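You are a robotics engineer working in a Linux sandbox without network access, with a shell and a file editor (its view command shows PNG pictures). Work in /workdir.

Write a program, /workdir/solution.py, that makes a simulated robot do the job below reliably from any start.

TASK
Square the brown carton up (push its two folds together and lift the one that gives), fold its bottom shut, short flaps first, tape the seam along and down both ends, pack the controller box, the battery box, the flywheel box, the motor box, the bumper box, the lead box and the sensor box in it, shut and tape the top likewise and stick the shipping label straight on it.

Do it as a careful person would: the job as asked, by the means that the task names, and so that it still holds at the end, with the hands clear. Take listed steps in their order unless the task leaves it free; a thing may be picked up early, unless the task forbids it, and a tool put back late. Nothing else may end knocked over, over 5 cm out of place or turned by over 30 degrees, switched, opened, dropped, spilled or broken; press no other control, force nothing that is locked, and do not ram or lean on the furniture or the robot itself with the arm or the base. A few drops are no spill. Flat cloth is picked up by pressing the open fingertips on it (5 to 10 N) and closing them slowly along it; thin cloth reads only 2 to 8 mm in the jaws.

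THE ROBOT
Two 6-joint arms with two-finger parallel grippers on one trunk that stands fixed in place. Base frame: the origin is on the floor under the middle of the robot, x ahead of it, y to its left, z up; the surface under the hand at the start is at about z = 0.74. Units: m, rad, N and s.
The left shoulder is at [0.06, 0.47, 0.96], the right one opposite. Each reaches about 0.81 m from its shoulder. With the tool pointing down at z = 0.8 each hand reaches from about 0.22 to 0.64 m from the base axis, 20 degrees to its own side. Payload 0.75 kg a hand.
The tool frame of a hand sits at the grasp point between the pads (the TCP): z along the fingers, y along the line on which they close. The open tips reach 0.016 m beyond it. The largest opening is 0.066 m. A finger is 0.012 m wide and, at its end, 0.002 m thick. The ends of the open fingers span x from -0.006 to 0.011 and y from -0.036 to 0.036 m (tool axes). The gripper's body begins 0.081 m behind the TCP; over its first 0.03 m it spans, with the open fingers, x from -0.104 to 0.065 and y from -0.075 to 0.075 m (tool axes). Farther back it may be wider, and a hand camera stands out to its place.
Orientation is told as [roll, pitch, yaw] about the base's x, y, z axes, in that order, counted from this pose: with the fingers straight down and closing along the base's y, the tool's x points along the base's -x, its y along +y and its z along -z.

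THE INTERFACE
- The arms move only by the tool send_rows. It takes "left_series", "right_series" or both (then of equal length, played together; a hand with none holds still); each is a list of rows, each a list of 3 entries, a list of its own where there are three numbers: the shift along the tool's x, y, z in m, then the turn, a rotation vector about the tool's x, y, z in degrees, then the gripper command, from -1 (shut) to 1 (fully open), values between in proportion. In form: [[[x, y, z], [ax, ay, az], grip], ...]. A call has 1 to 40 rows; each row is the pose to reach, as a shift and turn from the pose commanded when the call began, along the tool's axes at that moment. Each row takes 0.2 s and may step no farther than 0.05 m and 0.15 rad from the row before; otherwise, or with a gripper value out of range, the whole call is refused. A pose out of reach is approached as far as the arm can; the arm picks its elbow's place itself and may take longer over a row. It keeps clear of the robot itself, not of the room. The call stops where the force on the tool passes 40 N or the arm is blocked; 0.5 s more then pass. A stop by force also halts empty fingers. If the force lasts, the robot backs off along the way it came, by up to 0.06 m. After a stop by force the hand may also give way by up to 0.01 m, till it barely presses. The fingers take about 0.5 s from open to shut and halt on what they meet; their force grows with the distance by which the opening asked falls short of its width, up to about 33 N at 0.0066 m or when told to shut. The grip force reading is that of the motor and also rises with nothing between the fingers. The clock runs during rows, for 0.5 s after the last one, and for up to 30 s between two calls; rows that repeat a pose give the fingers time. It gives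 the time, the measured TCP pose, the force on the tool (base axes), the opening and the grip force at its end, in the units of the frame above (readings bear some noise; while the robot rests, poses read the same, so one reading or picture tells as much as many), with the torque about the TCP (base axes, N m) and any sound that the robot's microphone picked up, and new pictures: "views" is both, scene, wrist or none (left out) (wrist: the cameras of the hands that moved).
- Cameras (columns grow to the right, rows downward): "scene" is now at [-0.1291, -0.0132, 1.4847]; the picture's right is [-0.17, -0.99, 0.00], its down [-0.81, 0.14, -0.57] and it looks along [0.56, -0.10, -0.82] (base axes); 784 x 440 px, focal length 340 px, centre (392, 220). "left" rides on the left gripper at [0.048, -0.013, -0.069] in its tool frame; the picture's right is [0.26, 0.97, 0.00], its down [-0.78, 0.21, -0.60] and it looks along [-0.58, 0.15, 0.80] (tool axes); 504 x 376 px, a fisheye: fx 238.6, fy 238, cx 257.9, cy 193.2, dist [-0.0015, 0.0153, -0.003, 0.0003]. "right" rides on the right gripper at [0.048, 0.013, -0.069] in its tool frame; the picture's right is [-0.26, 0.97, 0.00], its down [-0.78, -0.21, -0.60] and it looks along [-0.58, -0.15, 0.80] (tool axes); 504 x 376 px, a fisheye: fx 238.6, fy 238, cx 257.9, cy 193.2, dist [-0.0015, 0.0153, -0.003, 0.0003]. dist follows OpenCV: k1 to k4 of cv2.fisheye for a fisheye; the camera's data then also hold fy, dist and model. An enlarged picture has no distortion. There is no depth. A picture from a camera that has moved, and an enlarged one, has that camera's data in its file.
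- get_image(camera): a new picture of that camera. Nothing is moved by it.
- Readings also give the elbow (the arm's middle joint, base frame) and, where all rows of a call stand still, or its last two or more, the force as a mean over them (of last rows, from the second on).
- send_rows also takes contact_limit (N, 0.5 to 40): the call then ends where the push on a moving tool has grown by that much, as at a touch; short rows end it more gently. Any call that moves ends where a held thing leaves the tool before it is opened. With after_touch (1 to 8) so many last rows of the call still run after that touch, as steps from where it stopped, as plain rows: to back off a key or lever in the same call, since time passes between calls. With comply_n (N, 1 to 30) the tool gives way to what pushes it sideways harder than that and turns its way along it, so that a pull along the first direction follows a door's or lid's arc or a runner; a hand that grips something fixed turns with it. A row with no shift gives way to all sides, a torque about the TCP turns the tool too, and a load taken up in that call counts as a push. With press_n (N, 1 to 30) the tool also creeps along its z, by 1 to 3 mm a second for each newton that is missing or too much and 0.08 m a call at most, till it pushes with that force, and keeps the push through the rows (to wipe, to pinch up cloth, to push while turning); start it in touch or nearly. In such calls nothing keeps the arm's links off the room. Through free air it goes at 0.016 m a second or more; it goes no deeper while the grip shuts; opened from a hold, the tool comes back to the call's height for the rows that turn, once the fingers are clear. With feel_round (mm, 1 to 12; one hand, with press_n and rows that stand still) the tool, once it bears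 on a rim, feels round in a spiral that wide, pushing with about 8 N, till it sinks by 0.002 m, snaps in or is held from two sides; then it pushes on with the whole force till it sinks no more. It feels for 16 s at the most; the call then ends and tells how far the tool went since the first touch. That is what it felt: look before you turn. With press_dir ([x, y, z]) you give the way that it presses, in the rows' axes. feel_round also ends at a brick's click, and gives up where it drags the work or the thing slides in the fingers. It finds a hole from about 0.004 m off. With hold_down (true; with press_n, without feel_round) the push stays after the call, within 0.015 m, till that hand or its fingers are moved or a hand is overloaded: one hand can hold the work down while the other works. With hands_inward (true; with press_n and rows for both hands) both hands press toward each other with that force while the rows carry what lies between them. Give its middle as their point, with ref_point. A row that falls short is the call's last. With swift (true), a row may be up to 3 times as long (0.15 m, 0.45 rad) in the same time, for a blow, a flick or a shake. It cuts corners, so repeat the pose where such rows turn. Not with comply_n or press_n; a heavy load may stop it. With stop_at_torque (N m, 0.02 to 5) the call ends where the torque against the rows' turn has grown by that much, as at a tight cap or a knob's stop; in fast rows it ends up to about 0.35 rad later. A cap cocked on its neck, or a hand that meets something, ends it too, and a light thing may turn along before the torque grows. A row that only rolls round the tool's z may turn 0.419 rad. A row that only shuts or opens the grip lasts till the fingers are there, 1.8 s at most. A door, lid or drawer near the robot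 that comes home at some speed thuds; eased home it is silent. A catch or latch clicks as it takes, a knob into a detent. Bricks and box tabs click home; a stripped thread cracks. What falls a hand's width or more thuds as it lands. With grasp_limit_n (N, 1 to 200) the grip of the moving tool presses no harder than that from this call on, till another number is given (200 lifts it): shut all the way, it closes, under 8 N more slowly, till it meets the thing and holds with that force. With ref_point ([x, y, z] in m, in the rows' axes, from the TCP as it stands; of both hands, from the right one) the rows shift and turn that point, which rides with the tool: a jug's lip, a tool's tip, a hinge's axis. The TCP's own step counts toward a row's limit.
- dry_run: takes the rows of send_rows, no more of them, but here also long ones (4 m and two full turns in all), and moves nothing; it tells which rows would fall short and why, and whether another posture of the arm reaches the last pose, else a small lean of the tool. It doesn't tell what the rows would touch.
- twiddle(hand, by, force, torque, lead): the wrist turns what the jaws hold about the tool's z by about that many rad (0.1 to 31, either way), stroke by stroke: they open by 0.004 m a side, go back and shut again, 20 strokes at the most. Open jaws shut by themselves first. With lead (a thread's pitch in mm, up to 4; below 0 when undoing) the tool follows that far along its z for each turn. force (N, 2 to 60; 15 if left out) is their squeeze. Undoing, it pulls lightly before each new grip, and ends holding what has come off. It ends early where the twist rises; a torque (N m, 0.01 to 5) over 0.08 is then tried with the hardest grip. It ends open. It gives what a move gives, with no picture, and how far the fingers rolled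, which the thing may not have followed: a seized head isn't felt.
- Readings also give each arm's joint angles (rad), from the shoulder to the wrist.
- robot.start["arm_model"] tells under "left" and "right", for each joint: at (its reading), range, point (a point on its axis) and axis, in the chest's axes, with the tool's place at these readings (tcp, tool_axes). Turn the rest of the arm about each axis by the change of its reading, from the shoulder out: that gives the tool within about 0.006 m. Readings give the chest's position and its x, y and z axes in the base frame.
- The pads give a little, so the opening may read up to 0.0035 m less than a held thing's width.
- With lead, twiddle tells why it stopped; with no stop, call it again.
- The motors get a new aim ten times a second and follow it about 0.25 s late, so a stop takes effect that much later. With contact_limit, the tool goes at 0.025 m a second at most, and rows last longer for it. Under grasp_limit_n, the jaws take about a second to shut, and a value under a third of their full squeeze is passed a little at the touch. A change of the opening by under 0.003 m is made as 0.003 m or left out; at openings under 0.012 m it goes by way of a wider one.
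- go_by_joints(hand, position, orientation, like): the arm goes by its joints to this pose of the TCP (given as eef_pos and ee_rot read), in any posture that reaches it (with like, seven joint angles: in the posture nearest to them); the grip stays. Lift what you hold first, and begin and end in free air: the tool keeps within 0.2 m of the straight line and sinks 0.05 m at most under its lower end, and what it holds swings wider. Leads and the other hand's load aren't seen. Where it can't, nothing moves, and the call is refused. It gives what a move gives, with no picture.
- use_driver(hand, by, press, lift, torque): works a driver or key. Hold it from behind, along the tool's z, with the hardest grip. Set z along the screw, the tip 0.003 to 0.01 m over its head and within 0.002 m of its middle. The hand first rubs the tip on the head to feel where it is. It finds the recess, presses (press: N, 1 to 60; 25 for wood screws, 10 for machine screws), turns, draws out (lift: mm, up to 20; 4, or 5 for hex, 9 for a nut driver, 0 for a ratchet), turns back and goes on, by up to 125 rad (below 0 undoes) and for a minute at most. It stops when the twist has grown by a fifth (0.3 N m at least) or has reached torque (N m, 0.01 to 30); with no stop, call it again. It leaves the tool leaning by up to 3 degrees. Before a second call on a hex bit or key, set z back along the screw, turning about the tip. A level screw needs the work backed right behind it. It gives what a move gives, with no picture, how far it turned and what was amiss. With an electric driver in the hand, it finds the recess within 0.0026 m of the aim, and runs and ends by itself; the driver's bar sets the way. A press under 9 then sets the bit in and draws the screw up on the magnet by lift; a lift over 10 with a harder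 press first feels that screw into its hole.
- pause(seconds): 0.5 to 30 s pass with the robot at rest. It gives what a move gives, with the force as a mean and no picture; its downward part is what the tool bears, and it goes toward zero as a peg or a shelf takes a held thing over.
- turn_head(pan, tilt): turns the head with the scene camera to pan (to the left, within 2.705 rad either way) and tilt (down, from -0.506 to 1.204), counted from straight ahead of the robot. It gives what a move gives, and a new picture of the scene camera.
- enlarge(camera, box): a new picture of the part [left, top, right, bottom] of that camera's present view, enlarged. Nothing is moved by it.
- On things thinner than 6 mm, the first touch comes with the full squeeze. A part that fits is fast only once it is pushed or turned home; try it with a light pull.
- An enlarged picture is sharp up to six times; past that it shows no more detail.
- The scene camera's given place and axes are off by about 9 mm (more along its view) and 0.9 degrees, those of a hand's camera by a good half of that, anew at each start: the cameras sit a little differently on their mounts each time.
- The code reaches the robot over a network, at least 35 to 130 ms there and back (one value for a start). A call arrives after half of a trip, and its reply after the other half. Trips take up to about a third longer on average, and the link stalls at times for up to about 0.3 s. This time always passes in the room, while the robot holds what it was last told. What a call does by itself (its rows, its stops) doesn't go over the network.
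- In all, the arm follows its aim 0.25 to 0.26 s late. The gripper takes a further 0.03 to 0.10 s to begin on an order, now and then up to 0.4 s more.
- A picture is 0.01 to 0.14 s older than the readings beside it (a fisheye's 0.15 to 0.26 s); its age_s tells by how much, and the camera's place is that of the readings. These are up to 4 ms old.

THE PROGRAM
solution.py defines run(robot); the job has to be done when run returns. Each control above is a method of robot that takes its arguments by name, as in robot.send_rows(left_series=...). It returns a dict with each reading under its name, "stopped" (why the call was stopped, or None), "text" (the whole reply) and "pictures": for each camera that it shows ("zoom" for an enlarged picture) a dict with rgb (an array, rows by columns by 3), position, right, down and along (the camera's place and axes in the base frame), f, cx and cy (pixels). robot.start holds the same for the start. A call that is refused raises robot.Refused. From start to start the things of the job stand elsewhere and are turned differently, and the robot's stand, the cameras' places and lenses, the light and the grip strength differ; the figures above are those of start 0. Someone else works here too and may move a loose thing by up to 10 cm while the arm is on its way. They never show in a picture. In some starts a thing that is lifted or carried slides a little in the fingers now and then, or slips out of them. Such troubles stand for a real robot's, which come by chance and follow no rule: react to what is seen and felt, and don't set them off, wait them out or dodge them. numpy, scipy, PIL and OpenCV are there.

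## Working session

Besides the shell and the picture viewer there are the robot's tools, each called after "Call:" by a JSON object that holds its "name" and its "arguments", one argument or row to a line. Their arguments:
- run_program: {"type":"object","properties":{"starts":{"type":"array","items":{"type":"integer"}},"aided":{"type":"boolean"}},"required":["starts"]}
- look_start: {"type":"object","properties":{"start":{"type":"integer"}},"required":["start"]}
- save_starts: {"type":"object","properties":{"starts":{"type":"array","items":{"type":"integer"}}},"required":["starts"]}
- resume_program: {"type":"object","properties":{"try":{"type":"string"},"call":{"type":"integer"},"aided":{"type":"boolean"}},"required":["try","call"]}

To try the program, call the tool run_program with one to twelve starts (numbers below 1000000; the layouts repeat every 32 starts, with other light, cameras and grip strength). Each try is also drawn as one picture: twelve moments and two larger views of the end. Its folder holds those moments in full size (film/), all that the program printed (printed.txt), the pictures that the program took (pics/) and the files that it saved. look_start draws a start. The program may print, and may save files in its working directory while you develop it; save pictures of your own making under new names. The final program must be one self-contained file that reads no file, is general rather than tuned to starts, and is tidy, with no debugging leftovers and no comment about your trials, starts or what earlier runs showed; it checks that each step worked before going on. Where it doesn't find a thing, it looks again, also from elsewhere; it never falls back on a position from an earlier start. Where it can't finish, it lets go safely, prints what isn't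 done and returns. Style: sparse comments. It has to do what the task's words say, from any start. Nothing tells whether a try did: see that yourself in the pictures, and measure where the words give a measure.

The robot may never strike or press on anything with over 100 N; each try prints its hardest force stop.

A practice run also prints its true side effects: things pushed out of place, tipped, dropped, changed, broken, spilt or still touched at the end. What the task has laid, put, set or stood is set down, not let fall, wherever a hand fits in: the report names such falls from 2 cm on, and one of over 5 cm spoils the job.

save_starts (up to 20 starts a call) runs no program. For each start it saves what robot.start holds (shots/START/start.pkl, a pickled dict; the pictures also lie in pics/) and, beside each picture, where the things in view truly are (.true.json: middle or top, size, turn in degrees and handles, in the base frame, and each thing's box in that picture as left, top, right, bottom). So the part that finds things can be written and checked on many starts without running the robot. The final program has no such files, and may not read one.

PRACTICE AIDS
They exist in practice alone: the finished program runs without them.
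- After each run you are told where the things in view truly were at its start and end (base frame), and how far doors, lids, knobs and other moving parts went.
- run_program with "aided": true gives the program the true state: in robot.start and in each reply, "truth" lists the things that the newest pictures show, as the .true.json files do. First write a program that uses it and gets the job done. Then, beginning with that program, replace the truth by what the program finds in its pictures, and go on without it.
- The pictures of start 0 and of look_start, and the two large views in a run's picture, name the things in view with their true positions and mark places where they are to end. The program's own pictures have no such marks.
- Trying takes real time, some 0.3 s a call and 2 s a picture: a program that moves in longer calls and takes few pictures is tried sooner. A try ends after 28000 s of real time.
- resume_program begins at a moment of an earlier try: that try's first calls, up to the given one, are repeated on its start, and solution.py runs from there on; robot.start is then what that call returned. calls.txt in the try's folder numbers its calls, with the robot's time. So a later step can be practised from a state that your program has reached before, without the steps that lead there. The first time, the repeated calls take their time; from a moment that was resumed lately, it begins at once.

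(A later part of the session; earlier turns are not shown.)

Call:
{"name": "run_program", "arguments": {
  "starts": [158,159,160,161,162,163,164,165,166,167,168,169],
  "aided": true
}}

```text
start 158: the program ran to its end; ended at 2318 s after 1225 calls; force stops 0; side effects: none; picture: runs/158_start158/film.png
truly, at the start (base frame, m): brown carton middle [0.378, -0.008, 0.742], turned -75.0 degrees; controller box middle [0.397, 0.246, 0.752], turned 104.0 degrees; brown carton inside top [0.335, -0.019, 0.828], turned -75.0 degrees; battery box middle [0.302, 0.368, 0.756], turned -69.0 degrees; flywheel box middle [0.518, 0.182, 0.75], turned 3.0 degrees; motor box middle [0.63, 0.084, 0.759], turned -172.0 degrees; bumper box middle [0.625, 0.194, 0.754], turned -87.0 degrees; lead box middle [0.596, -0.044, 0.753], turned 35.0 degrees; sensor box middle [0.517, 0.337, 0.751], turned 160.0 degrees; shipping label middle [0.67, -0.338, 0.815], turned -108.0 degrees; brown carton back bottom flap middle [0.332, -0.196, 0.752], turned to 0.0 degrees (shut 90.0, open 0.0); brown carton back wall middle [0.422, -0.172, 0.752], turned to 178.0 degrees (shut 90.0, open 0.0); brown carton front bottom flap middle [0.288, -0.032, 0.742], turned to 0.0 degrees (shut 90.0, open 0.0); brown carton left bottom flap middle [0.282, 0.003, 0.749], turned to 0.0 degrees (shut 90.0, open 0.0); brown carton left wall middle [0.369, 0.026, 0.749], turned to 2.0 degrees (shut 90.0, open 0.0); brown carton back top flap middle [0.513, -0.147, 0.752], turned to 0.0 degrees (shut 90.0, open 0.0)
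truly, at the end (base frame, m): brown carton middle [0.288, -0.177, 0.792], turned 122.0 degrees; controller box middle [0.403, -0.201, 0.759], turned 122.0 degrees; brown carton inside top [0.361, -0.131, 0.748], turned 122.0 degrees; battery box middle [0.372, -0.162, 0.783], turned -58.0 degrees; flywheel box middle [0.337, -0.08, 0.757], turned -61.0 degrees; motor box middle [0.351, -0.099, 0.792], turned 123.0 degrees; lead box middle [0.32, -0.059, 0.817], turned 122.0 degrees; sensor box middle [0.355, -0.133, 0.805], turned 32.0 degrees; shipping label middle [0.67, -0.338, 0.815], turned -108.0 degrees; red tape gun middle [0.406, -0.363, 0.769], turned 8.0 degrees; brown carton left top flap middle [0.407, -0.204, 0.863], turned to 56.1 degrees (shut 90.0, open 0.0); brown carton front top flap middle [0.288, -0.178, 0.886], turned to -0.5 degrees (shut 90.0, open 0.0); brown carton left wall middle [0.426, -0.234, 0.792], turned to 90.1 degrees (shut 90.0, open 0.0)
truly, parts that move: brown carton back bottom flap turns from 90 (shut) to 0 (open) degrees: 0 at the start, -0.4 to 90.4 on the way, 90 at the end; brown carton back wall turns from 90 (shut) to 0 (open) degrees: 178 at the start, 45 to 178 on the way, 89.9 at the end; brown carton front bottom flap turns from 90 (shut) to 0 (open) degrees: 0 at the start, 0 to 90.4 on the way, 90 at the end; brown carton left bottom flap turns from 90 (shut) to 0 (open) degrees: 0 at the start, 0 to 152.6 on the way, 89.7 at the end; brown carton left wall turns from 90 (shut) to 0 (open) degrees: 2 at the start, 2 to 135 on the way, 90.1 at the end; brown carton back top flap turns from 90 (shut) to 0 (open) degrees: 0 at the start, -0.8 to 3.9 on the way, 1.4 at the end; brown carton left top flap turns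 from 90 (shut) to 0 (open) degrees: 0 at the start, -0.3 to 96.1 on the way, 56.1 at the end; brown carton front top flap turns from 90 (shut) to 0 (open) degrees: 0 at the start, -1.2 to 3.4 on the way, -0.5 at the end
Trouble: the top flaps will not shut.
Trouble: the top flaps will not shut.
Trouble: the top flaps will not shut.
Trouble: the top flaps will not shut.

start 159: the program ran to its end; ended at 1949 s after 964 calls; force stops 0; side effects: none; picture: runs/158_start159/film.png
truly, at the start (base frame, m): brown carton middle [0.436, 0.087, 0.742], turned -87.0 degrees; controller box middle [0.411, 0.301, 0.752], turned -19.0 degrees; brown carton inside top [0.391, 0.084, 0.828], turned -87.0 degrees; battery box middle [0.343, 0.426, 0.756], turned -164.0 degrees; flywheel box middle [0.581, 0.361, 0.75], turned -9.0 degrees; motor box middle [0.315, 0.278, 0.759], turned 2.0 degrees; bumper box middle [0.619, 0.232, 0.754], turned 150.0 degrees; lead box middle [0.636, 0.078, 0.753], turned -40.0 degrees; sensor box middle [0.464, 0.411, 0.751], turned -108.0 degrees; shipping label middle [0.657, -0.202, 0.815], turned -76.0 degrees; brown carton back bottom flap middle [0.35, -0.088, 0.752], turned to 0.0 degrees (shut 90.0, open 0.0); brown carton front bottom flap middle [0.342, 0.082, 0.742], turned to 0.0 degrees (shut 90.0, open 0.0); brown carton left bottom flap middle [0.344, 0.117, 0.749], turned to 0.0 degrees (shut 90.0, open 0.0); brown carton back wall middle [0.444, -0.083, 0.752], turned to 178.0 degrees (shut 90.0, open 0.0); brown carton left wall middle [0.434, 0.122, 0.749], turned to 2.0 degrees (shut 90.0, open 0.0); brown carton left top flap middle [0.524, 0.126, 0.749], turned to 0.0 degrees (shut 90.0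, open 0.0)
truly, at the end (base frame, m): brown carton middle [0.453, 0.006, 0.792], turned -63.0 degrees; controller box middle [0.336, 0.04, 0.759], turned -63.0 degrees; brown carton inside top [0.376, -0.033, 0.748], turned -63.0 degrees; battery box middle [0.34, 0.034, 0.787], turned -63.0 degrees; flywheel box middle [0.375, -0.033, 0.753], turned 117.0 degrees; motor box middle [0.375, -0.034, 0.782], turned 116.0 degrees; bumper box middle [0.407, -0.096, 0.761], turned 116.0 degrees; lead box middle [0.408, -0.101, 0.788], turned -64.0 degrees; sensor box middle [0.375, -0.034, 0.812], turned 27.0 degrees; shipping label middle [0.41, -0.01, 0.845], turned 26.0 degrees; red tape gun middle [0.418, -0.295, 0.769], turned 3.0 degrees
truly, parts that move: brown carton back bottom flap turns from 90 (shut) to 0 (open) degrees: 0 at the start, -0.2 to 90.4 on the way, 90 at the end; brown carton front bottom flap turns from 90 (shut) to 0 (open) degrees: 0 at the start, 0 to 90.4 on the way, 90 at the end; brown carton left bottom flap turns from 90 (shut) to 0 (open) degrees: 0 at the start, -1.5 to 153.8 on the way, 89.7 at the end; brown carton back wall turns from 90 (shut) to 0 (open) degrees: 178 at the start, 45 to 178 on the way, 88 at the end; brown carton left wall turns from 90 (shut) to 0 (open) degrees: 2 at the start, 2 to 96.6 on the way, 92 at the end; brown carton left top flap turns from 90 (shut) to 0 (open) degrees: 0 at the start, -0.5 to 109 on the way, 89.9 at the end; brown carton back top flap turns from 90 (shut) to 0 (open) degrees: 0 at the start, 0 to 90.3 on the way, 90 at the end; brown carton right bottom flap turns from 90 (shut) to 0 (open) degrees: -0 at the start, -0.8 to 153.9 on the way, 89.7 at the end

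start 160: the program ran to its end; ended at 2055 s after 1053 calls; force stops 0; side effects: none; picture: runs/158_start160/film.png
truly, at the start (base frame, m): brown carton middle [0.402, -0.029, 0.742], turned -94.0 degrees; controller box middle [0.504, 0.351, 0.752], turned -90.0 degrees; brown carton inside top [0.357, -0.026, 0.828], turned -94.0 degrees; battery box middle [0.346, 0.275, 0.756], turned 169.0 degrees; flywheel box middle [0.573, -0.086, 0.75], turned 89.0 degrees; motor box middle [0.469, 0.225, 0.759], turned -131.0 degrees; bumper box middle [0.613, 0.326, 0.754], turned -10.0 degrees; lead box middle [0.589, -0.2, 0.753], turned 131.0 degrees; sensor box middle [0.63, 0.07, 0.751], turned 156.0 degrees; shipping label middle [0.682, -0.331, 0.815], turned -88.0 degrees; brown carton back bottom flap middle [0.295, -0.191, 0.752], turned to 0.0 degrees (shut 90.0, open 0.0); brown carton back wall middle [0.388, -0.199, 0.752], turned to 178.0 degrees (shut 90.0, open 0.0); brown carton front bottom flap middle [0.308, -0.022, 0.742], turned to 0.0 degrees (shut 90.0, open 0.0); brown carton left bottom flap middle [0.315, 0.013, 0.749], turned to 0.0 degrees (shut 90.0, open 0.0); brown carton left wall middle [0.404, 0.006, 0.749], turned to 2.0 degrees (shut 90.0, open 0.0); brown carton back top flap middle [0.482, -0.206, 0.752], turned to 0.0 degrees (shut 90.0, open 0.0)
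truly, at the end (base frame, m): brown carton middle [0.443, 0.005, 0.792], turned -63.0 degrees; controller box middle [0.33, 0.034, 0.759], turned 116.0 degrees; brown carton inside top [0.366, -0.033, 0.748], turned -63.0 degrees; battery box middle [0.33, 0.029, 0.787], turned 117.0 degrees; flywheel box middle [0.365, -0.035, 0.753], turned 117.0 degrees; motor box middle [0.366, -0.036, 0.782], turned -63.0 degrees; bumper box middle [0.4, -0.103, 0.761], turned -64.0 degrees; lead box middle [0.397, -0.105, 0.788], turned -64.0 degrees; sensor box middle [0.365, -0.034, 0.812], turned 26.0 degrees; shipping label middle [0.399, -0.015, 0.845], turned 27.0 degrees; red tape gun middle [0.463, -0.43, 0.769], turned -12.0 degrees
truly, parts that move: brown carton back bottom flap turns from 90 (shut) to 0 (open) degrees: 0 at the start, -0.8 to 90.4 on the way, 90 at the end; brown carton back wall turns from 90 (shut) to 0 (open) degrees: 178 at the start, 45 to 178 on the way, 88 at the end; brown carton front bottom flap turns from 90 (shut) to 0 (open) degrees: 0 at the start, -0.6 to 90.4 on the way, 90 at the end; brown carton left bottom flap turns from 90 (shut) to 0 (open) degrees: 0 at the start, 0 to 153.4 on the way, 89.7 at the end; brown carton left wall turns from 90 (shut) to 0 (open) degrees: 2 at the start, 2 to 93.8 on the way, 92 at the end; brown carton back top flap turns from 90 (shut) to 0 (open) degrees: 0 at the start, 0 to 90.3 on the way, 89.9 at the end; brown carton right bottom flap turns from 90 (shut) to 0 (open) degrees: -0 at the start, -1.3 to 154 on the way, 89.7 at the end; brown carton left top flap turns from 90 (shut) to 0 (open) degrees: 0 at the start, -1.3 to 100 on the way, 89.9 at the end

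start 161: the program ran to its end; ended at 2142 s after 1048 calls; force stops 0; side effects: none; picture: runs/158_start161/film.png
truly, at the start (base frame, m): brown carton middle [0.417, -0.105, 0.742], turned -90.0 degrees; controller box middle [0.465, 0.075, 0.752], turned -106.0 degrees; brown carton inside top [0.372, -0.105, 0.828], turned -90.0 degrees; battery box middle [0.331, 0.24, 0.756], turned 174.0 degrees; flywheel box middle [0.632, -0.171, 0.75], turned 14.0 degrees; motor box middle [0.287, 0.041, 0.759], turned -163.0 degrees; bumper box middle [0.338, 0.142, 0.754], turned -97.0 degrees; lead box middle [0.565, 0.105, 0.753], turned 107.0 degrees; sensor box middle [0.627, 0.19, 0.751], turned 164.0 degrees; shipping label middle [0.673, -0.392, 0.815], turned -104.0 degrees; brown carton left wall middle [0.417, -0.07, 0.749], turned to 2.0 degrees (shut 90.0, open 0.0); brown carton front bottom flap middle [0.323, -0.105, 0.742], turned to 0.0 degrees (shut 90.0, open 0.0); brown carton back wall middle [0.417, -0.275, 0.752], turned to 178.0 degrees (shut 90.0, open 0.0); brown carton left bottom flap middle [0.327, -0.07, 0.749], turned to 0.0 degrees (shut 90.0, open 0.0); brown carton back bottom flap middle [0.323, -0.275, 0.752], turned to 0.0 degrees (shut 90.0, open 0.0); brown carton front top flap middle [0.511, -0.105, 0.742], turned to 0.0 degrees (shut 90.0, open 0.0)
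truly, at the end (base frame, m): brown carton middle [0.457, 0.006, 0.792], turned -65.0 degrees; controller box middle [0.349, 0.035, 0.759], turned 116.0 degrees; brown carton inside top [0.379, -0.031, 0.748], turned -65.0 degrees; battery box middle [0.353, 0.039, 0.787], turned -66.0 degrees; flywheel box middle [0.38, -0.035, 0.753], turned 24.0 degrees; motor box middle [0.38, -0.03, 0.782], turned -155.0 degrees; bumper box middle [0.412, -0.099, 0.761], turned -65.0 degrees; lead box middle [0.412, -0.097, 0.788], turned 116.0 degrees; sensor box middle [0.379, -0.032, 0.812], turned -155.0 degrees; shipping label middle [0.416, -0.011, 0.845], turned 25.0 degrees; red tape gun middle [0.451, -0.474, 0.769], turned 4.0 degrees
truly, parts that move: brown carton left wall turns from 90 (shut) to 0 (open) degrees: 2 at the start, 2 to 92.1 on the way, 91.9 at the end; brown carton front bottom flap turns from 90 (shut) to 0 (open) degrees: 0 at the start, -0.3 to 90.4 on the way, 90 at the end; brown carton back wall turns from 90 (shut) to 0 (open) degrees: 178 at the start, 45 to 178 on the way, 88.1 at the end; brown carton left bottom flap turns from 90 (shut) to 0 (open) degrees: 0 at the start, -0.7 to 146.6 on the way, 89.7 at the end; brown carton back bottom flap turns from 90 (shut) to 0 (open) degrees: 0 at the start, -0.5 to 90.3 on the way, 90 at the end; brown carton front top flap turns from 90 (shut) to 0 (open) degrees: 0 at the start, -1.4 to 90.3 on the way, 90.1 at the end; brown carton right bottom flap turns from 90 (shut) to 0 (open) degrees: -0 at the start, -0.6 to 154.2 on the way, 89.7 at the end; brown carton left top flap turns from 90 (shut) to 0 (open) degrees: 0 at the start, -0.8 to 107 on the way, 89.9 at the end

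start 162: the program ran to its end; ended at 1967 s after 969 calls; force stops 0; side effects: none; picture: runs/158_start162/film.png
truly, at the start (base frame, m): brown carton middle [0.376, -0.067, 0.742], turned -92.0 degrees; controller box middle [0.386, 0.13, 0.752], turned 84.0 degrees; brown carton inside top [0.331, -0.066, 0.828], turned -92.0 degrees; battery box middle [0.32, 0.267, 0.756], turned 79.0 degrees; flywheel box middle [0.592, 0.249, 0.75], turned 153.0 degrees; motor box middle [0.303, 0.11, 0.759], turned -119.0 degrees; bumper box middle [0.469, 0.324, 0.754], turned 142.0 degrees; lead box middle [0.539, 0.07, 0.753], turned 148.0 degrees; sensor box middle [0.465, 0.179, 0.751], turned 143.0 degrees; shipping label middle [0.675, -0.375, 0.815], turned -58.0 degrees; brown carton left wall middle [0.377, -0.032, 0.749], turned to 2.0 degrees (shut 90.0, open 0.0); brown carton left bottom flap middle [0.287, -0.03, 0.749], turned to 0.0 degrees (shut 90.0, open 0.0); brown carton front bottom flap middle [0.282, -0.065, 0.742], turned to 0.0 degrees (shut 90.0, open 0.0); brown carton back wall middle [0.371, -0.237, 0.752], turned to 178.0 degrees (shut 90.0, open 0.0); brown carton left top flap middle [0.467, -0.035, 0.749], turned to 0.0 degrees (shut 90.0, open 0.0); brown carton front top flap middle [0.47, -0.07, 0.742], turned to 0.0 degrees (shut 90.0, open 0.0)
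truly, at the end (base frame, m): brown carton middle [0.449, 0.006, 0.792], turned -64.0 degrees; controller box middle [0.331, 0.04, 0.759], turned -64.0 degrees; brown carton inside top [0.371, -0.032, 0.748], turned -64.0 degrees; battery box middle [0.334, 0.032, 0.787], turned -61.0 degrees; flywheel box middle [0.37, -0.032, 0.753], turned -63.0 degrees; motor box middle [0.369, -0.035, 0.782], turned -153.0 degrees; bumper box middle [0.402, -0.101, 0.761], turned -63.0 degrees; lead box middle [0.403, -0.101, 0.788], turned -64.0 degrees; sensor box middle [0.37, -0.035, 0.812], turned -154.0 degrees; shipping label middle [0.408, -0.01, 0.845], turned 25.0 degrees; red tape gun middle [0.425, -0.434, 0.769], turned 12.0 degrees
truly, parts that move: brown carton left wall turns from 90 (shut) to 0 (open) degrees: 2 at the start, 2 to 94.7 on the way, 90.9 at the end; brown carton left bottom flap turns from 90 (shut) to 0 (open) degrees: 0 at the start, 0 to 152 on the way, 89.7 at the end; brown carton front bottom flap turns from 90 (shut) to 0 (open) degrees: 0 at the start, 0 to 90.5 on the way, 90 at the end; brown carton back wall turns from 90 (shut) to 0 (open) degrees: 178 at the start, 45 to 178 on the way, 89.1 at the end; brown carton left top flap turns from 90 (shut) to 0 (open) degrees: 0 at the start, -0.2 to 104.4 on the way, 89.9 at the end; brown carton front top flap turns from 90 (shut) to 0 (open) degrees: 0 at the start, -0.4 to 90.3 on the way, 90.2 at the end; brown carton right bottom flap turns from 90 (shut) to 0 (open) degrees: -0 at the start, -0.9 to 154.7 on the way, 89.7 at the end; brown carton back bottom flap turns from 90 (shut) to 0 (open) degrees: 0 at the start, -0.7 to 90.4 on the way, 90 at the end

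start 163: the program ran to its end; ended at 1880 s after 921 calls; force stops 0; side effects: none; picture: runs/158_start163/film.png
truly, at the start (base frame, m): brown carton middle [0.489, -0.05, 0.742], turned -92.0 degrees; controller box middle [0.505, 0.13, 0.752], turned -101.0 degrees; brown carton inside top [0.444, -0.049, 0.828], turned -92.0 degrees; battery box middle [0.381, 0.266, 0.756], turned 0.0 degrees; flywheel box middle [0.304, 0.369, 0.75], turned 136.0 degrees; motor box middle [0.312, 0.184, 0.759], turned 14.0 degrees; bumper box middle [0.422, 0.351, 0.754], turned 41.0 degrees; lead box middle [0.595, 0.228, 0.753], turned -96.0 degrees; sensor box middle [0.404, 0.164, 0.751], turned 42.0 degrees; shipping label middle [0.668, -0.286, 0.815], turned -66.0 degrees; brown carton front bottom flap middle [0.395, -0.048, 0.742], turned to 0.0 degrees (shut 90.0, open 0.0); brown carton left bottom flap middle [0.4, -0.013, 0.749], turned to 0.0 degrees (shut 90.0, open 0.0); brown carton back bottom flap middle [0.39, -0.217, 0.752], turned to 0.0 degrees (shut 90.0, open 0.0); brown carton left wall middle [0.49, -0.015, 0.749], turned to 2.0 degrees (shut 90.0, open 0.0); brown carton back wall middle [0.484, -0.22, 0.752], turned to 178.0 degrees (shut 90.0, open 0.0); brown carton left top flap middle [0.58, -0.017, 0.749], turned to 0.0 degrees (shut 90.0, open 0.0)
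truly, at the end (base frame, m): brown carton middle [0.451, 0.0, 0.792], turned -65.0 degrees; controller box middle [0.338, 0.032, 0.759], turned 116.0 degrees; brown carton inside top [0.372, -0.037, 0.748], turned -65.0 degrees; battery box middle [0.339, 0.03, 0.787], turned 116.0 degrees; flywheel box middle [0.372, -0.04, 0.753], turned -155.0 degrees; motor box middle [0.374, -0.039, 0.782], turned 117.0 degrees; bumper box middle [0.401, -0.102, 0.761], turned 115.0 degrees; lead box middle [0.403, -0.105, 0.788], turned -65.0 degrees; sensor box middle [0.375, -0.041, 0.812], turned -155.0 degrees; shipping label middle [0.413, -0.018, 0.845], turned 24.0 degrees; red tape gun middle [0.436, -0.409, 0.769], turned 0.0 degrees
truly, parts that move: brown carton front bottom flap turns from 90 (shut) to 0 (open) degrees: 0 at the start, -0.2 to 90.4 on the way, 90 at the end; brown carton left bottom flap turns from 90 (shut) to 0 (open) degrees: 0 at the start, -1.2 to 151 on the way, 89.7 at the end; brown carton back bottom flap turns from 90 (shut) to 0 (open) degrees: 0 at the start, -0.3 to 90.3 on the way, 90 at the end; brown carton left wall turns from 90 (shut) to 0 (open) degrees: 2 at the start, 2 to 135 on the way, 91.9 at the end; brown carton back wall turns from 90 (shut) to 0 (open) degrees: 178 at the start, 45 to 178 on the way, 88.1 at the end; brown carton left top flap turns from 90 (shut) to 0 (open) degrees: 0 at the start, -0.5 to 106.7 on the way, 89.9 at the end; brown carton right bottom flap turns from 90 (shut) to 0 (open) degrees: -0 at the start, -1.5 to 154.5 on the way, 89.7 at the end; brown carton front top flap turns from 90 (shut) to 0 (open) degrees: 0 at the start, -0.6 to 90.3 on the way, 90.2 at the end

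start 164: the program ran to its end; ended at 2170 s after 1133 calls; force stops 0; side effects: none; picture: runs/158_start164/film.png
truly, at the start (base frame, m): controller box middle [0.466, 0.359, 0.752], turned -38.0 degrees; brown carton inside top [0.353, -0.086, 0.828], turned -99.0 degrees; battery box middle [0.438, 0.121, 0.756], turned 152.0 degrees; flywheel box middle [0.603, -0.037, 0.75], turned 142.0 degrees; motor box middle [0.294, 0.127, 0.759], turned -130.0 degrees; bumper box middle [0.623, 0.192, 0.754], turned -89.0 degrees; lead box middle [0.578, 0.109, 0.753], turned -19.0 degrees; sensor box middle [0.404, 0.208, 0.751], turned -10.0 degrees; shipping label middle [0.696, -0.303, 0.815], turned -105.0 degrees; brown carton left bottom flap middle [0.314, -0.044, 0.749], turned to 0.0 degrees (shut 90.0, open 0.0); brown carton front bottom flap middle [0.305, -0.079, 0.742], turned to 0.0 degrees (shut 90.0, open 0.0); brown carton left wall middle [0.403, -0.059, 0.749], turned to 2.0 degrees (shut 90.0, open 0.0); brown carton back bottom flap middle [0.278, -0.246, 0.752], turned to 0.0 degrees (shut 90.0, open 0.0); brown carton back wall middle [0.37, -0.261, 0.752], turned to 178.0 degrees (shut 90.0, open 0.0); brown carton left top flap middle [0.492, -0.073, 0.749], turned to 0.0 degrees (shut 90.0, open 0.0); brown carton front top flap middle [0.49, -0.108, 0.742], turned to 0.0 degrees (shut 90.0, open 0.0)
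truly, at the end (base frame, m): brown carton middle [0.448, 0.009, 0.792], turned -64.0 degrees; controller box middle [0.337, 0.035, 0.759], turned -64.0 degrees; brown carton inside top [0.37, -0.029, 0.748], turned -64.0 degrees; battery box middle [0.333, 0.035, 0.787], turned -63.0 degrees; flywheel box middle [0.37, -0.028, 0.753], turned -154.0 degrees; motor box middle [0.37, -0.031, 0.782], turned -63.0 degrees; bumper box middle [0.401, -0.092, 0.761], turned -64.0 degrees; lead box middle [0.402, -0.094, 0.788], turned -65.0 degrees; sensor box middle [0.37, -0.031, 0.812], turned 28.0 degrees; shipping label middle [0.402, -0.008, 0.845], turned 27.0 degrees; red tape gun middle [0.46, -0.485, 0.769], turned 10.0 degrees
truly, parts that move: brown carton left bottom flap turns from 90 (shut) to 0 (open) degrees: 0 at the start, 0 to 153.8 on the way, 89.7 at the end; brown carton front bottom flap turns from 90 (shut) to 0 (open) degrees: 0 at the start, -0.1 to 90.4 on the way, 90 at the end; brown carton left wall turns from 90 (shut) to 0 (open) degrees: 2 at the start, 2 to 93.5 on the way, 91.8 at the end; brown carton back bottom flap turns from 90 (shut) to 0 (open) degrees: 0 at the start, -0.7 to 90.4 on the way, 90 at the end; brown carton back wall turns from 90 (shut) to 0 (open) degrees: 178 at the start, 45 to 178 on the way, 88.2 at the end; brown carton left top flap turns from 90 (shut) to 0 (open) degrees: 0 at the start, -0.6 to 103 on the way, 89.9 at the end; brown carton front top flap turns from 90 (shut) to 0 (open) degrees: 0 at the start, -1 to 90.3 on the way, 90.1 at the end; brown carton back top flap turns from 90 (shut) to 0 (open) degrees: 0 at the start, 0 to 90.3 on the way, 89.9 at the end

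start 165: the program ran to its end; ended at 2035 s after 1004 calls; force stops 0; side effects: none; picture: runs/158_start165/film.png
truly, at the start (base frame, m): controller box middle [0.422, 0.144, 0.752], turned 4.0 degrees; brown carton inside top [0.4, -0.024, 0.828], turned -93.0 degrees; battery box middle [0.543, 0.163, 0.756], turned -16.0 degrees; flywheel box middle [0.648, 0.226, 0.75], turned -107.0 degrees; motor box middle [0.421, 0.22, 0.759], turned -165.0 degrees; bumper box middle [0.522, 0.311, 0.754], turned 112.0 degrees; lead box middle [0.65, -0.101, 0.753], turned -80.0 degrees; sensor box middle [0.352, 0.254, 0.751], turned 93.0 degrees; shipping label middle [0.653, -0.381, 0.815], turned -88.0 degrees; brown carton back bottom flap middle [0.343, -0.191, 0.752], turned to 0.0 degrees (shut 90.0, open 0.0); brown carton front bottom flap middle [0.351, -0.022, 0.742], turned to 0.0 degrees (shut 90.0, open 0.0); brown carton back wall middle [0.437, -0.195, 0.752], turned to 178.0 degrees (shut 90.0, open 0.0); brown carton left bottom flap middle [0.356, 0.013, 0.749], turned to 0.0 degrees (shut 90.0, open 0.0); brown carton left wall middle [0.446, 0.009, 0.749], turned to 2.0 degrees (shut 90.0, open 0.0); brown carton back top flap middle [0.53, -0.2, 0.752], turned to 0.0 degrees (shut 90.0, open 0.0); brown carton front top flap middle [0.538, -0.03, 0.742], turned to 0.0 degrees (shut 90.0, open 0.0)
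truly, at the end (base frame, m): brown carton middle [0.45, 0.014, 0.792], turned -63.0 degrees; controller box middle [0.335, 0.042, 0.759], turned 120.0 degrees; brown carton inside top [0.373, -0.026, 0.748], turned -63.0 degrees; battery box middle [0.343, 0.046, 0.787], turned 114.0 degrees; flywheel box middle [0.372, -0.026, 0.753], turned 27.0 degrees; motor box middle [0.373, -0.029, 0.782], turned 117.0 degrees; lead box middle [0.407, -0.092, 0.788], turned 117.0 degrees; sensor box middle [0.373, -0.029, 0.812], turned -152.0 degrees; shipping label middle [0.408, -0.005, 0.845], turned 27.0 degrees; red tape gun middle [0.428, -0.438, 0.769], turned 18.0 degrees
truly, parts that move: brown carton back bottom flap turns from 90 (shut) to 0 (open) degrees: 0 at the start, 0 to 90.4 on the way, 90 at the end; brown carton front bottom flap turns from 90 (shut) to 0 (open) degrees: 0 at the start, -0.1 to 90.4 on the way, 90 at the end; brown carton back wall turns from 90 (shut) to 0 (open) degrees: 178 at the start, 45 to 178 on the way, 88.1 at the end; brown carton left bottom flap turns from 90 (shut) to 0 (open) degrees: 0 at the start, -1.7 to 151.9 on the way, 89.7 at the end; brown carton left wall turns from 90 (shut) to 0 (open) degrees: 2 at the start, 2 to 94 on the way, 91.9 at the end; brown carton back top flap turns from 90 (shut) to 0 (open) degrees: 0 at the start, 0 to 90.3 on the way, 89.9 at the end; brown carton front top flap turns from 90 (shut) to 0 (open) degrees: 0 at the start, -1.3 to 90.3 on the way, 90.2 at the end; brown carton left top flap turns from 90 (shut) to 0 (open) degrees: 0 at the start, -0.4 to 101.6 on the way, 89.9 at the end

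start 166: the program ran to its end; ended at 1933 s after 946 calls; force stops 0; side effects: none; picture: runs/158_start166/film.png
truly, at the start (base frame, m): brown carton middle [0.44, 0.01, 0.742], turned -97.0 degrees; controller box middle [0.433, 0.253, 0.752], turned -36.0 degrees; brown carton inside top [0.395, 0.016, 0.828], turned -97.0 degrees; battery box middle [0.346, 0.374, 0.756], turned -58.0 degrees; flywheel box middle [0.463, 0.428, 0.75], turned 15.0 degrees; motor box middle [0.335, 0.206, 0.759], turned -43.0 degrees; bumper box middle [0.635, 0.118, 0.754], turned 131.0 degrees; lead box middle [0.552, 0.308, 0.753], turned 155.0 degrees; sensor box middle [0.557, 0.212, 0.751], turned 35.0 degrees; shipping label middle [0.72, -0.287, 0.815], turned -95.0 degrees; brown carton front bottom flap middle [0.347, 0.022, 0.742], turned to 0.0 degrees (shut 90.0, open 0.0); brown carton left bottom flap middle [0.355, 0.056, 0.749], turned to 0.0 degrees (shut 90.0, open 0.0); brown carton back bottom flap middle [0.325, -0.146, 0.752], turned to 0.0 degrees (shut 90.0, open 0.0); brown carton left wall middle [0.444, 0.045, 0.749], turned to 2.0 degrees (shut 90.0, open 0.0); brown carton back wall middle [0.418, -0.158, 0.752], turned to 178.0 degrees (shut 90.0, open 0.0); brown carton front top flap middle [0.533, -0.002, 0.742], turned to 0.0 degrees (shut 90.0, open 0.0)
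truly, at the end (base frame, m): brown carton middle [0.485, 0.01, 0.792], turned -63.0 degrees; controller box middle [0.37, 0.035, 0.759], turned 118.0 degrees; brown carton inside top [0.408, -0.029, 0.748], turned -63.0 degrees; battery box middle [0.371, 0.035, 0.787], turned 117.0 degrees; flywheel box middle [0.406, -0.033, 0.753], turned 117.0 degrees; motor box middle [0.405, -0.032, 0.782], turned 118.0 degrees; bumper box middle [0.44, -0.098, 0.761], turned -62.0 degrees; lead box middle [0.439, -0.097, 0.788], turned 117.0 degrees; sensor box middle [0.405, -0.031, 0.812], turned -152.0 degrees; shipping label middle [0.442, -0.008, 0.845], turned 27.0 degrees; red tape gun middle [0.483, -0.401, 0.769], turned 0.0 degrees
truly, parts that move: brown carton front bottom flap turns from 90 (shut) to 0 (open) degrees: 0 at the start, -0.4 to 90.4 on the way, 90 at the end; brown carton left bottom flap turns from 90 (shut) to 0 (open) degrees: 0 at the start, -1 to 153.4 on the way, 89.7 at the end; brown carton back bottom flap turns from 90 (shut) to 0 (open) degrees: 0 at the start, 0 to 90.4 on the way, 90 at the end; brown carton left wall turns from 90 (shut) to 0 (open) degrees: 2 at the start, 2 to 95.1 on the way, 92 at the end; brown carton back wall turns from 90 (shut) to 0 (open) degrees: 178 at the start, 45 to 178 on the way, 88 at the end; brown carton front top flap turns from 90 (shut) to 0 (open) degrees: 0 at the start, -0.6 to 90.3 on the way, 90 at the end; brown carton right bottom flap turns from 90 (shut) to 0 (open) degrees: -0 at the start, -0.2 to 154.6 on the way, 89.7 at the end; brown carton left top flap turns from 90 (shut) to 0 (open) degrees: 0 at the start, -0.1 to 101.4 on the way, 89.7 at the end

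start 167: the program ran to its end; ended at 2107 s after 1038 calls; force stops 0; side effects: none; picture: runs/158_start167/film.png
truly, at the start (base frame, m): controller box middle [0.527, 0.411, 0.752], turned 75.0 degrees; brown carton inside top [0.422, 0.045, 0.828], turned -90.0 degrees; battery box middle [0.318, 0.339, 0.756], turned -111.0 degrees; flywheel box middle [0.687, 0.157, 0.75], turned -78.0 degrees; motor box middle [0.431, 0.338, 0.759], turned -42.0 degrees; bumper box middle [0.568, 0.209, 0.754], turned 19.0 degrees; lead box middle [0.658, -0.143, 0.753], turned -175.0 degrees; sensor box middle [0.439, 0.256, 0.751], turned -141.0 degrees; shipping label middle [0.717, -0.24, 0.815], turned -90.0 degrees; brown carton back bottom flap middle [0.373, -0.125, 0.752], turned to 0.0 degrees (shut 90.0, open 0.0); brown carton back wall middle [0.467, -0.125, 0.752], turned to 178.0 degrees (shut 90.0, open 0.0); brown carton front bottom flap middle [0.373, 0.045, 0.742], turned to 0.0 degrees (shut 90.0, open 0.0); brown carton left bottom flap middle [0.377, 0.08, 0.749], turned to 0.0 degrees (shut 90.0, open 0.0); brown carton left wall middle [0.467, 0.08, 0.749], turned to 2.0 degrees (shut 90.0, open 0.0); brown carton back top flap middle [0.561, -0.125, 0.752], turned to 0.0 degrees (shut 90.0, open 0.0); brown carton front top flap middle [0.561, 0.045, 0.742], turned to 0.0 degrees (shut 90.0, open 0.0)
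truly, at the end (base frame, m): brown carton middle [0.48, 0.011, 0.792], turned -61.0 degrees; controller box middle [0.369, 0.032, 0.759], turned -61.0 degrees; brown carton inside top [0.404, -0.03, 0.748], turned -61.0 degrees; battery box middle [0.37, 0.03, 0.787], turned -62.0 degrees; flywheel box middle [0.405, -0.035, 0.753], turned 27.0 degrees; motor box middle [0.402, -0.033, 0.782], turned 119.0 degrees; bumper box middle [0.439, -0.096, 0.761], turned 119.0 degrees; lead box middle [0.434, -0.098, 0.788], turned 118.0 degrees; sensor box middle [0.406, -0.033, 0.812], turned 28.0 degrees; shipping label middle [0.439, -0.011, 0.845], turned 28.0 degrees; red tape gun middle [0.486, -0.355, 0.769], turned 5.0 degrees
truly, parts that move: brown carton back bottom flap turns from 90 (shut) to 0 (open) degrees: 0 at the start, 0 to 90.4 on the way, 90 at the end; brown carton back wall turns from 90 (shut) to 0 (open) degrees: 178 at the start, 45 to 178 on the way, 88.6 at the end; brown carton front bottom flap turns from 90 (shut) to 0 (open) degrees: 0 at the start, 0 to 90.4 on the way, 90 at the end; brown carton left bottom flap turns from 90 (shut) to 0 (open) degrees: 0 at the start, -1.5 to 154.1 on the way, 89.7 at the end; brown carton left wall turns from 90 (shut) to 0 (open) degrees: 2 at the start, 2 to 135 on the way, 91.4 at the end; brown carton back top flap turns from 90 (shut) to 0 (open) degrees: 0 at the start, -1.2 to 90.3 on the way, 89.9 at the end; brown carton front top flap turns from 90 (shut) to 0 (open) degrees: 0 at the start, -1.2 to 90.3 on the way, 90.2 at the end; brown carton right bottom flap turns from 90 (shut) to 0 (open) degrees: -0 at the start, -0.4 to 154.1 on the way, 89.7 at the end

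start 168: the program ran to its end; ended at 2085 s after 1048 calls; force stops 0; side effects: none; picture: runs/158_start168/film.png
truly, at the start (base frame, m): brown carton middle [0.365, -0.118, 0.742], turned -72.0 degrees; controller box middle [0.596, -0.043, 0.752], turned 27.0 degrees; brown carton inside top [0.323, -0.132, 0.828], turned -72.0 degrees; battery box middle [0.331, 0.246, 0.756], turned 76.0 degrees; flywheel box middle [0.443, 0.294, 0.75], turned 127.0 degrees; motor box middle [0.373, 0.143, 0.759], turned 74.0 degrees; bumper box middle [0.573, 0.184, 0.754], turned -94.0 degrees; lead box middle [0.538, 0.058, 0.753], turned -88.0 degrees; sensor box middle [0.618, 0.277, 0.751], turned 21.0 degrees; shipping label middle [0.748, -0.349, 0.815], turned -96.0 degrees; brown carton left wall middle [0.354, -0.085, 0.749], turned to 2.0 degrees (shut 90.0, open 0.0); brown carton left bottom flap middle [0.269, -0.113, 0.749], turned to 0.0 degrees (shut 90.0, open 0.0); brown carton front bottom flap middle [0.276, -0.148, 0.742], turned to 0.0 degrees (shut 90.0, open 0.0); brown carton left top flap middle [0.439, -0.056, 0.749], turned to 0.0 degrees (shut 90.0, open 0.0); brown carton front top flap middle [0.454, -0.088, 0.742], turned to 0.0 degrees (shut 90.0, open 0.0); brown carton back wall middle [0.419, -0.279, 0.752], turned to 178.0 degrees (shut 90.0, open 0.0)
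truly, at the end (base frame, m): brown carton middle [0.453, 0.002, 0.792], turned -64.0 degrees; controller box middle [0.337, 0.034, 0.759], turned -64.0 degrees; brown carton inside top [0.376, -0.036, 0.748], turned -64.0 degrees; battery box middle [0.34, 0.031, 0.787], turned 114.0 degrees; flywheel box middle [0.373, -0.039, 0.753], turned -65.0 degrees; motor box middle [0.374, -0.04, 0.782], turned -154.0 degrees; bumper box middle [0.406, -0.105, 0.761], turned -63.0 degrees; lead box middle [0.407, -0.105, 0.788], turned -63.0 degrees; sensor box middle [0.377, -0.042, 0.812], turned -154.0 degrees; shipping label middle [0.41, -0.017, 0.845], turned 26.0 degrees; red tape gun middle [0.513, -0.536, 0.769], turned -1.0 degrees
truly, parts that move: brown carton left wall turns from 90 (shut) to 0 (open) degrees: 2 at the start, 2 to 93.8 on the way, 91.6 at the end; brown carton left bottom flap turns from 90 (shut) to 0 (open) degrees: 0 at the start, -1.6 to 153.6 on the way, 89.7 at the end; brown carton front bottom flap turns from 90 (shut) to 0 (open) degrees: 0 at the start, 0 to 90.4 on the way, 90 at the end; brown carton left top flap turns from 90 (shut) to 0 (open) degrees: 0 at the start, -0.7 to 105.6 on the way, 89.9 at the end; brown carton front top flap turns from 90 (shut) to 0 (open) degrees: 0 at the start, -0.8 to 90.3 on the way, 90.2 at the end; brown carton back wall turns from 90 (shut) to 0 (open) degrees: 178 at the start, 45 to 178 on the way, 88.4 at the end; brown carton back bottom flap turns from 90 (shut) to 0 (open) degrees: 0 at the start, -0.4 to 90.5 on the way, 90 at the end; brown carton back top flap turns from 90 (shut) to 0 (open) degrees: 0 at the start, -1.1 to 90.3 on the way, 90 at the end

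start 169: the program ran to its end; ended at 1992 s after 1011 calls; force stops 0; side effects: none; picture: runs/158_start169/film.png
truly, at the start (base frame, m): brown carton middle [0.319, 0.164, 0.742], turned -85.0 degrees; controller box middle [0.518, 0.5, 0.752], turned 121.0 degrees; brown carton inside top [0.274, 0.159, 0.828], turned -85.0 degrees; battery box middle [0.389, 0.356, 0.756], turned 129.0 degrees; flywheel box middle [0.526, 0.343, 0.75], turned -22.0 degrees; motor box middle [0.411, 0.508, 0.759], turned -99.0 degrees; bumper box middle [0.552, 0.252, 0.754], turned 54.0 degrees; lead box middle [0.531, 0.135, 0.753], turned -45.0 degrees; sensor box middle [0.287, 0.433, 0.751], turned 73.0 degrees; shipping label middle [0.706, -0.189, 0.815], turned -83.0 degrees; brown carton back bottom flap middle [0.241, -0.014, 0.752], turned to 0.0 degrees (shut 90.0, open 0.0); brown carton back wall middle [0.335, -0.005, 0.752], turned to 178.0 degrees (shut 90.0, open 0.0); brown carton front bottom flap middle [0.225, 0.155, 0.742], turned to 0.0 degrees (shut 90.0, open 0.0); brown carton back top flap middle [0.428, 0.003, 0.752], turned to 0.0 degrees (shut 90.0, open 0.0); brown carton left bottom flap middle [0.226, 0.19, 0.749], turned to 0.0 degrees (shut 90.0, open 0.0); brown carton left wall middle [0.315, 0.199, 0.749], turned to 2.0 degrees (shut 90.0, open 0.0)
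truly, at the end (base frame, m): brown carton middle [0.453, 0.002, 0.792], turned -65.0 degrees; controller box middle [0.34, 0.035, 0.759], turned -66.0 degrees; brown carton inside top [0.375, -0.035, 0.748], turned -65.0 degrees; battery box middle [0.345, 0.03, 0.787], turned -66.0 degrees; flywheel box middle [0.373, -0.035, 0.753], turned 112.0 degrees; motor box middle [0.375, -0.038, 0.782], turned 25.0 degrees; bumper box middle [0.405, -0.103, 0.761], turned -64.0 degrees; lead box middle [0.404, -0.108, 0.788], turned 115.0 degrees; sensor box middle [0.377, -0.038, 0.812], turned -155.0 degrees; shipping label middle [0.409, -0.013, 0.845], turned 25.0 degrees; red tape gun middle [0.455, -0.331, 0.769], turned -13.0 degrees
truly, parts that move: brown carton back bottom flap turns from 90 (shut) to 0 (open) degrees: 0 at the start, -0.1 to 90.4 on the way, 90 at the end; brown carton back wall turns from 90 (shut) to 0 (open) degrees: 178 at the start, 45 to 178 on the way, 88.1 at the end; brown carton front bottom flap turns from 90 (shut) to 0 (open) degrees: 0 at the start, 0 to 90.4 on the way, 90 at the end; brown carton back top flap turns from 90 (shut) to 0 (open) degrees: 0 at the start, -0.1 to 90.3 on the way, 90 at the end; brown carton left bottom flap turns from 90 (shut) to 0 (open) degrees: 0 at the start, -0.1 to 153.5 on the way, 89.7 at the end; brown carton left wall turns from 90 (shut) to 0 (open) degrees: 2 at the start, 2 to 97.9 on the way, 91.9 at the end; brown carton left top flap turns from 90 (shut) to 0 (open) degrees: 0 at the start, -0.2 to 106.4 on the way, 90 at the end; brown carton front top flap turns from 90 (shut) to 0 (open) degrees: 0 at the start, -0.1 to 90.3 on the way, 90.3 at the end
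```

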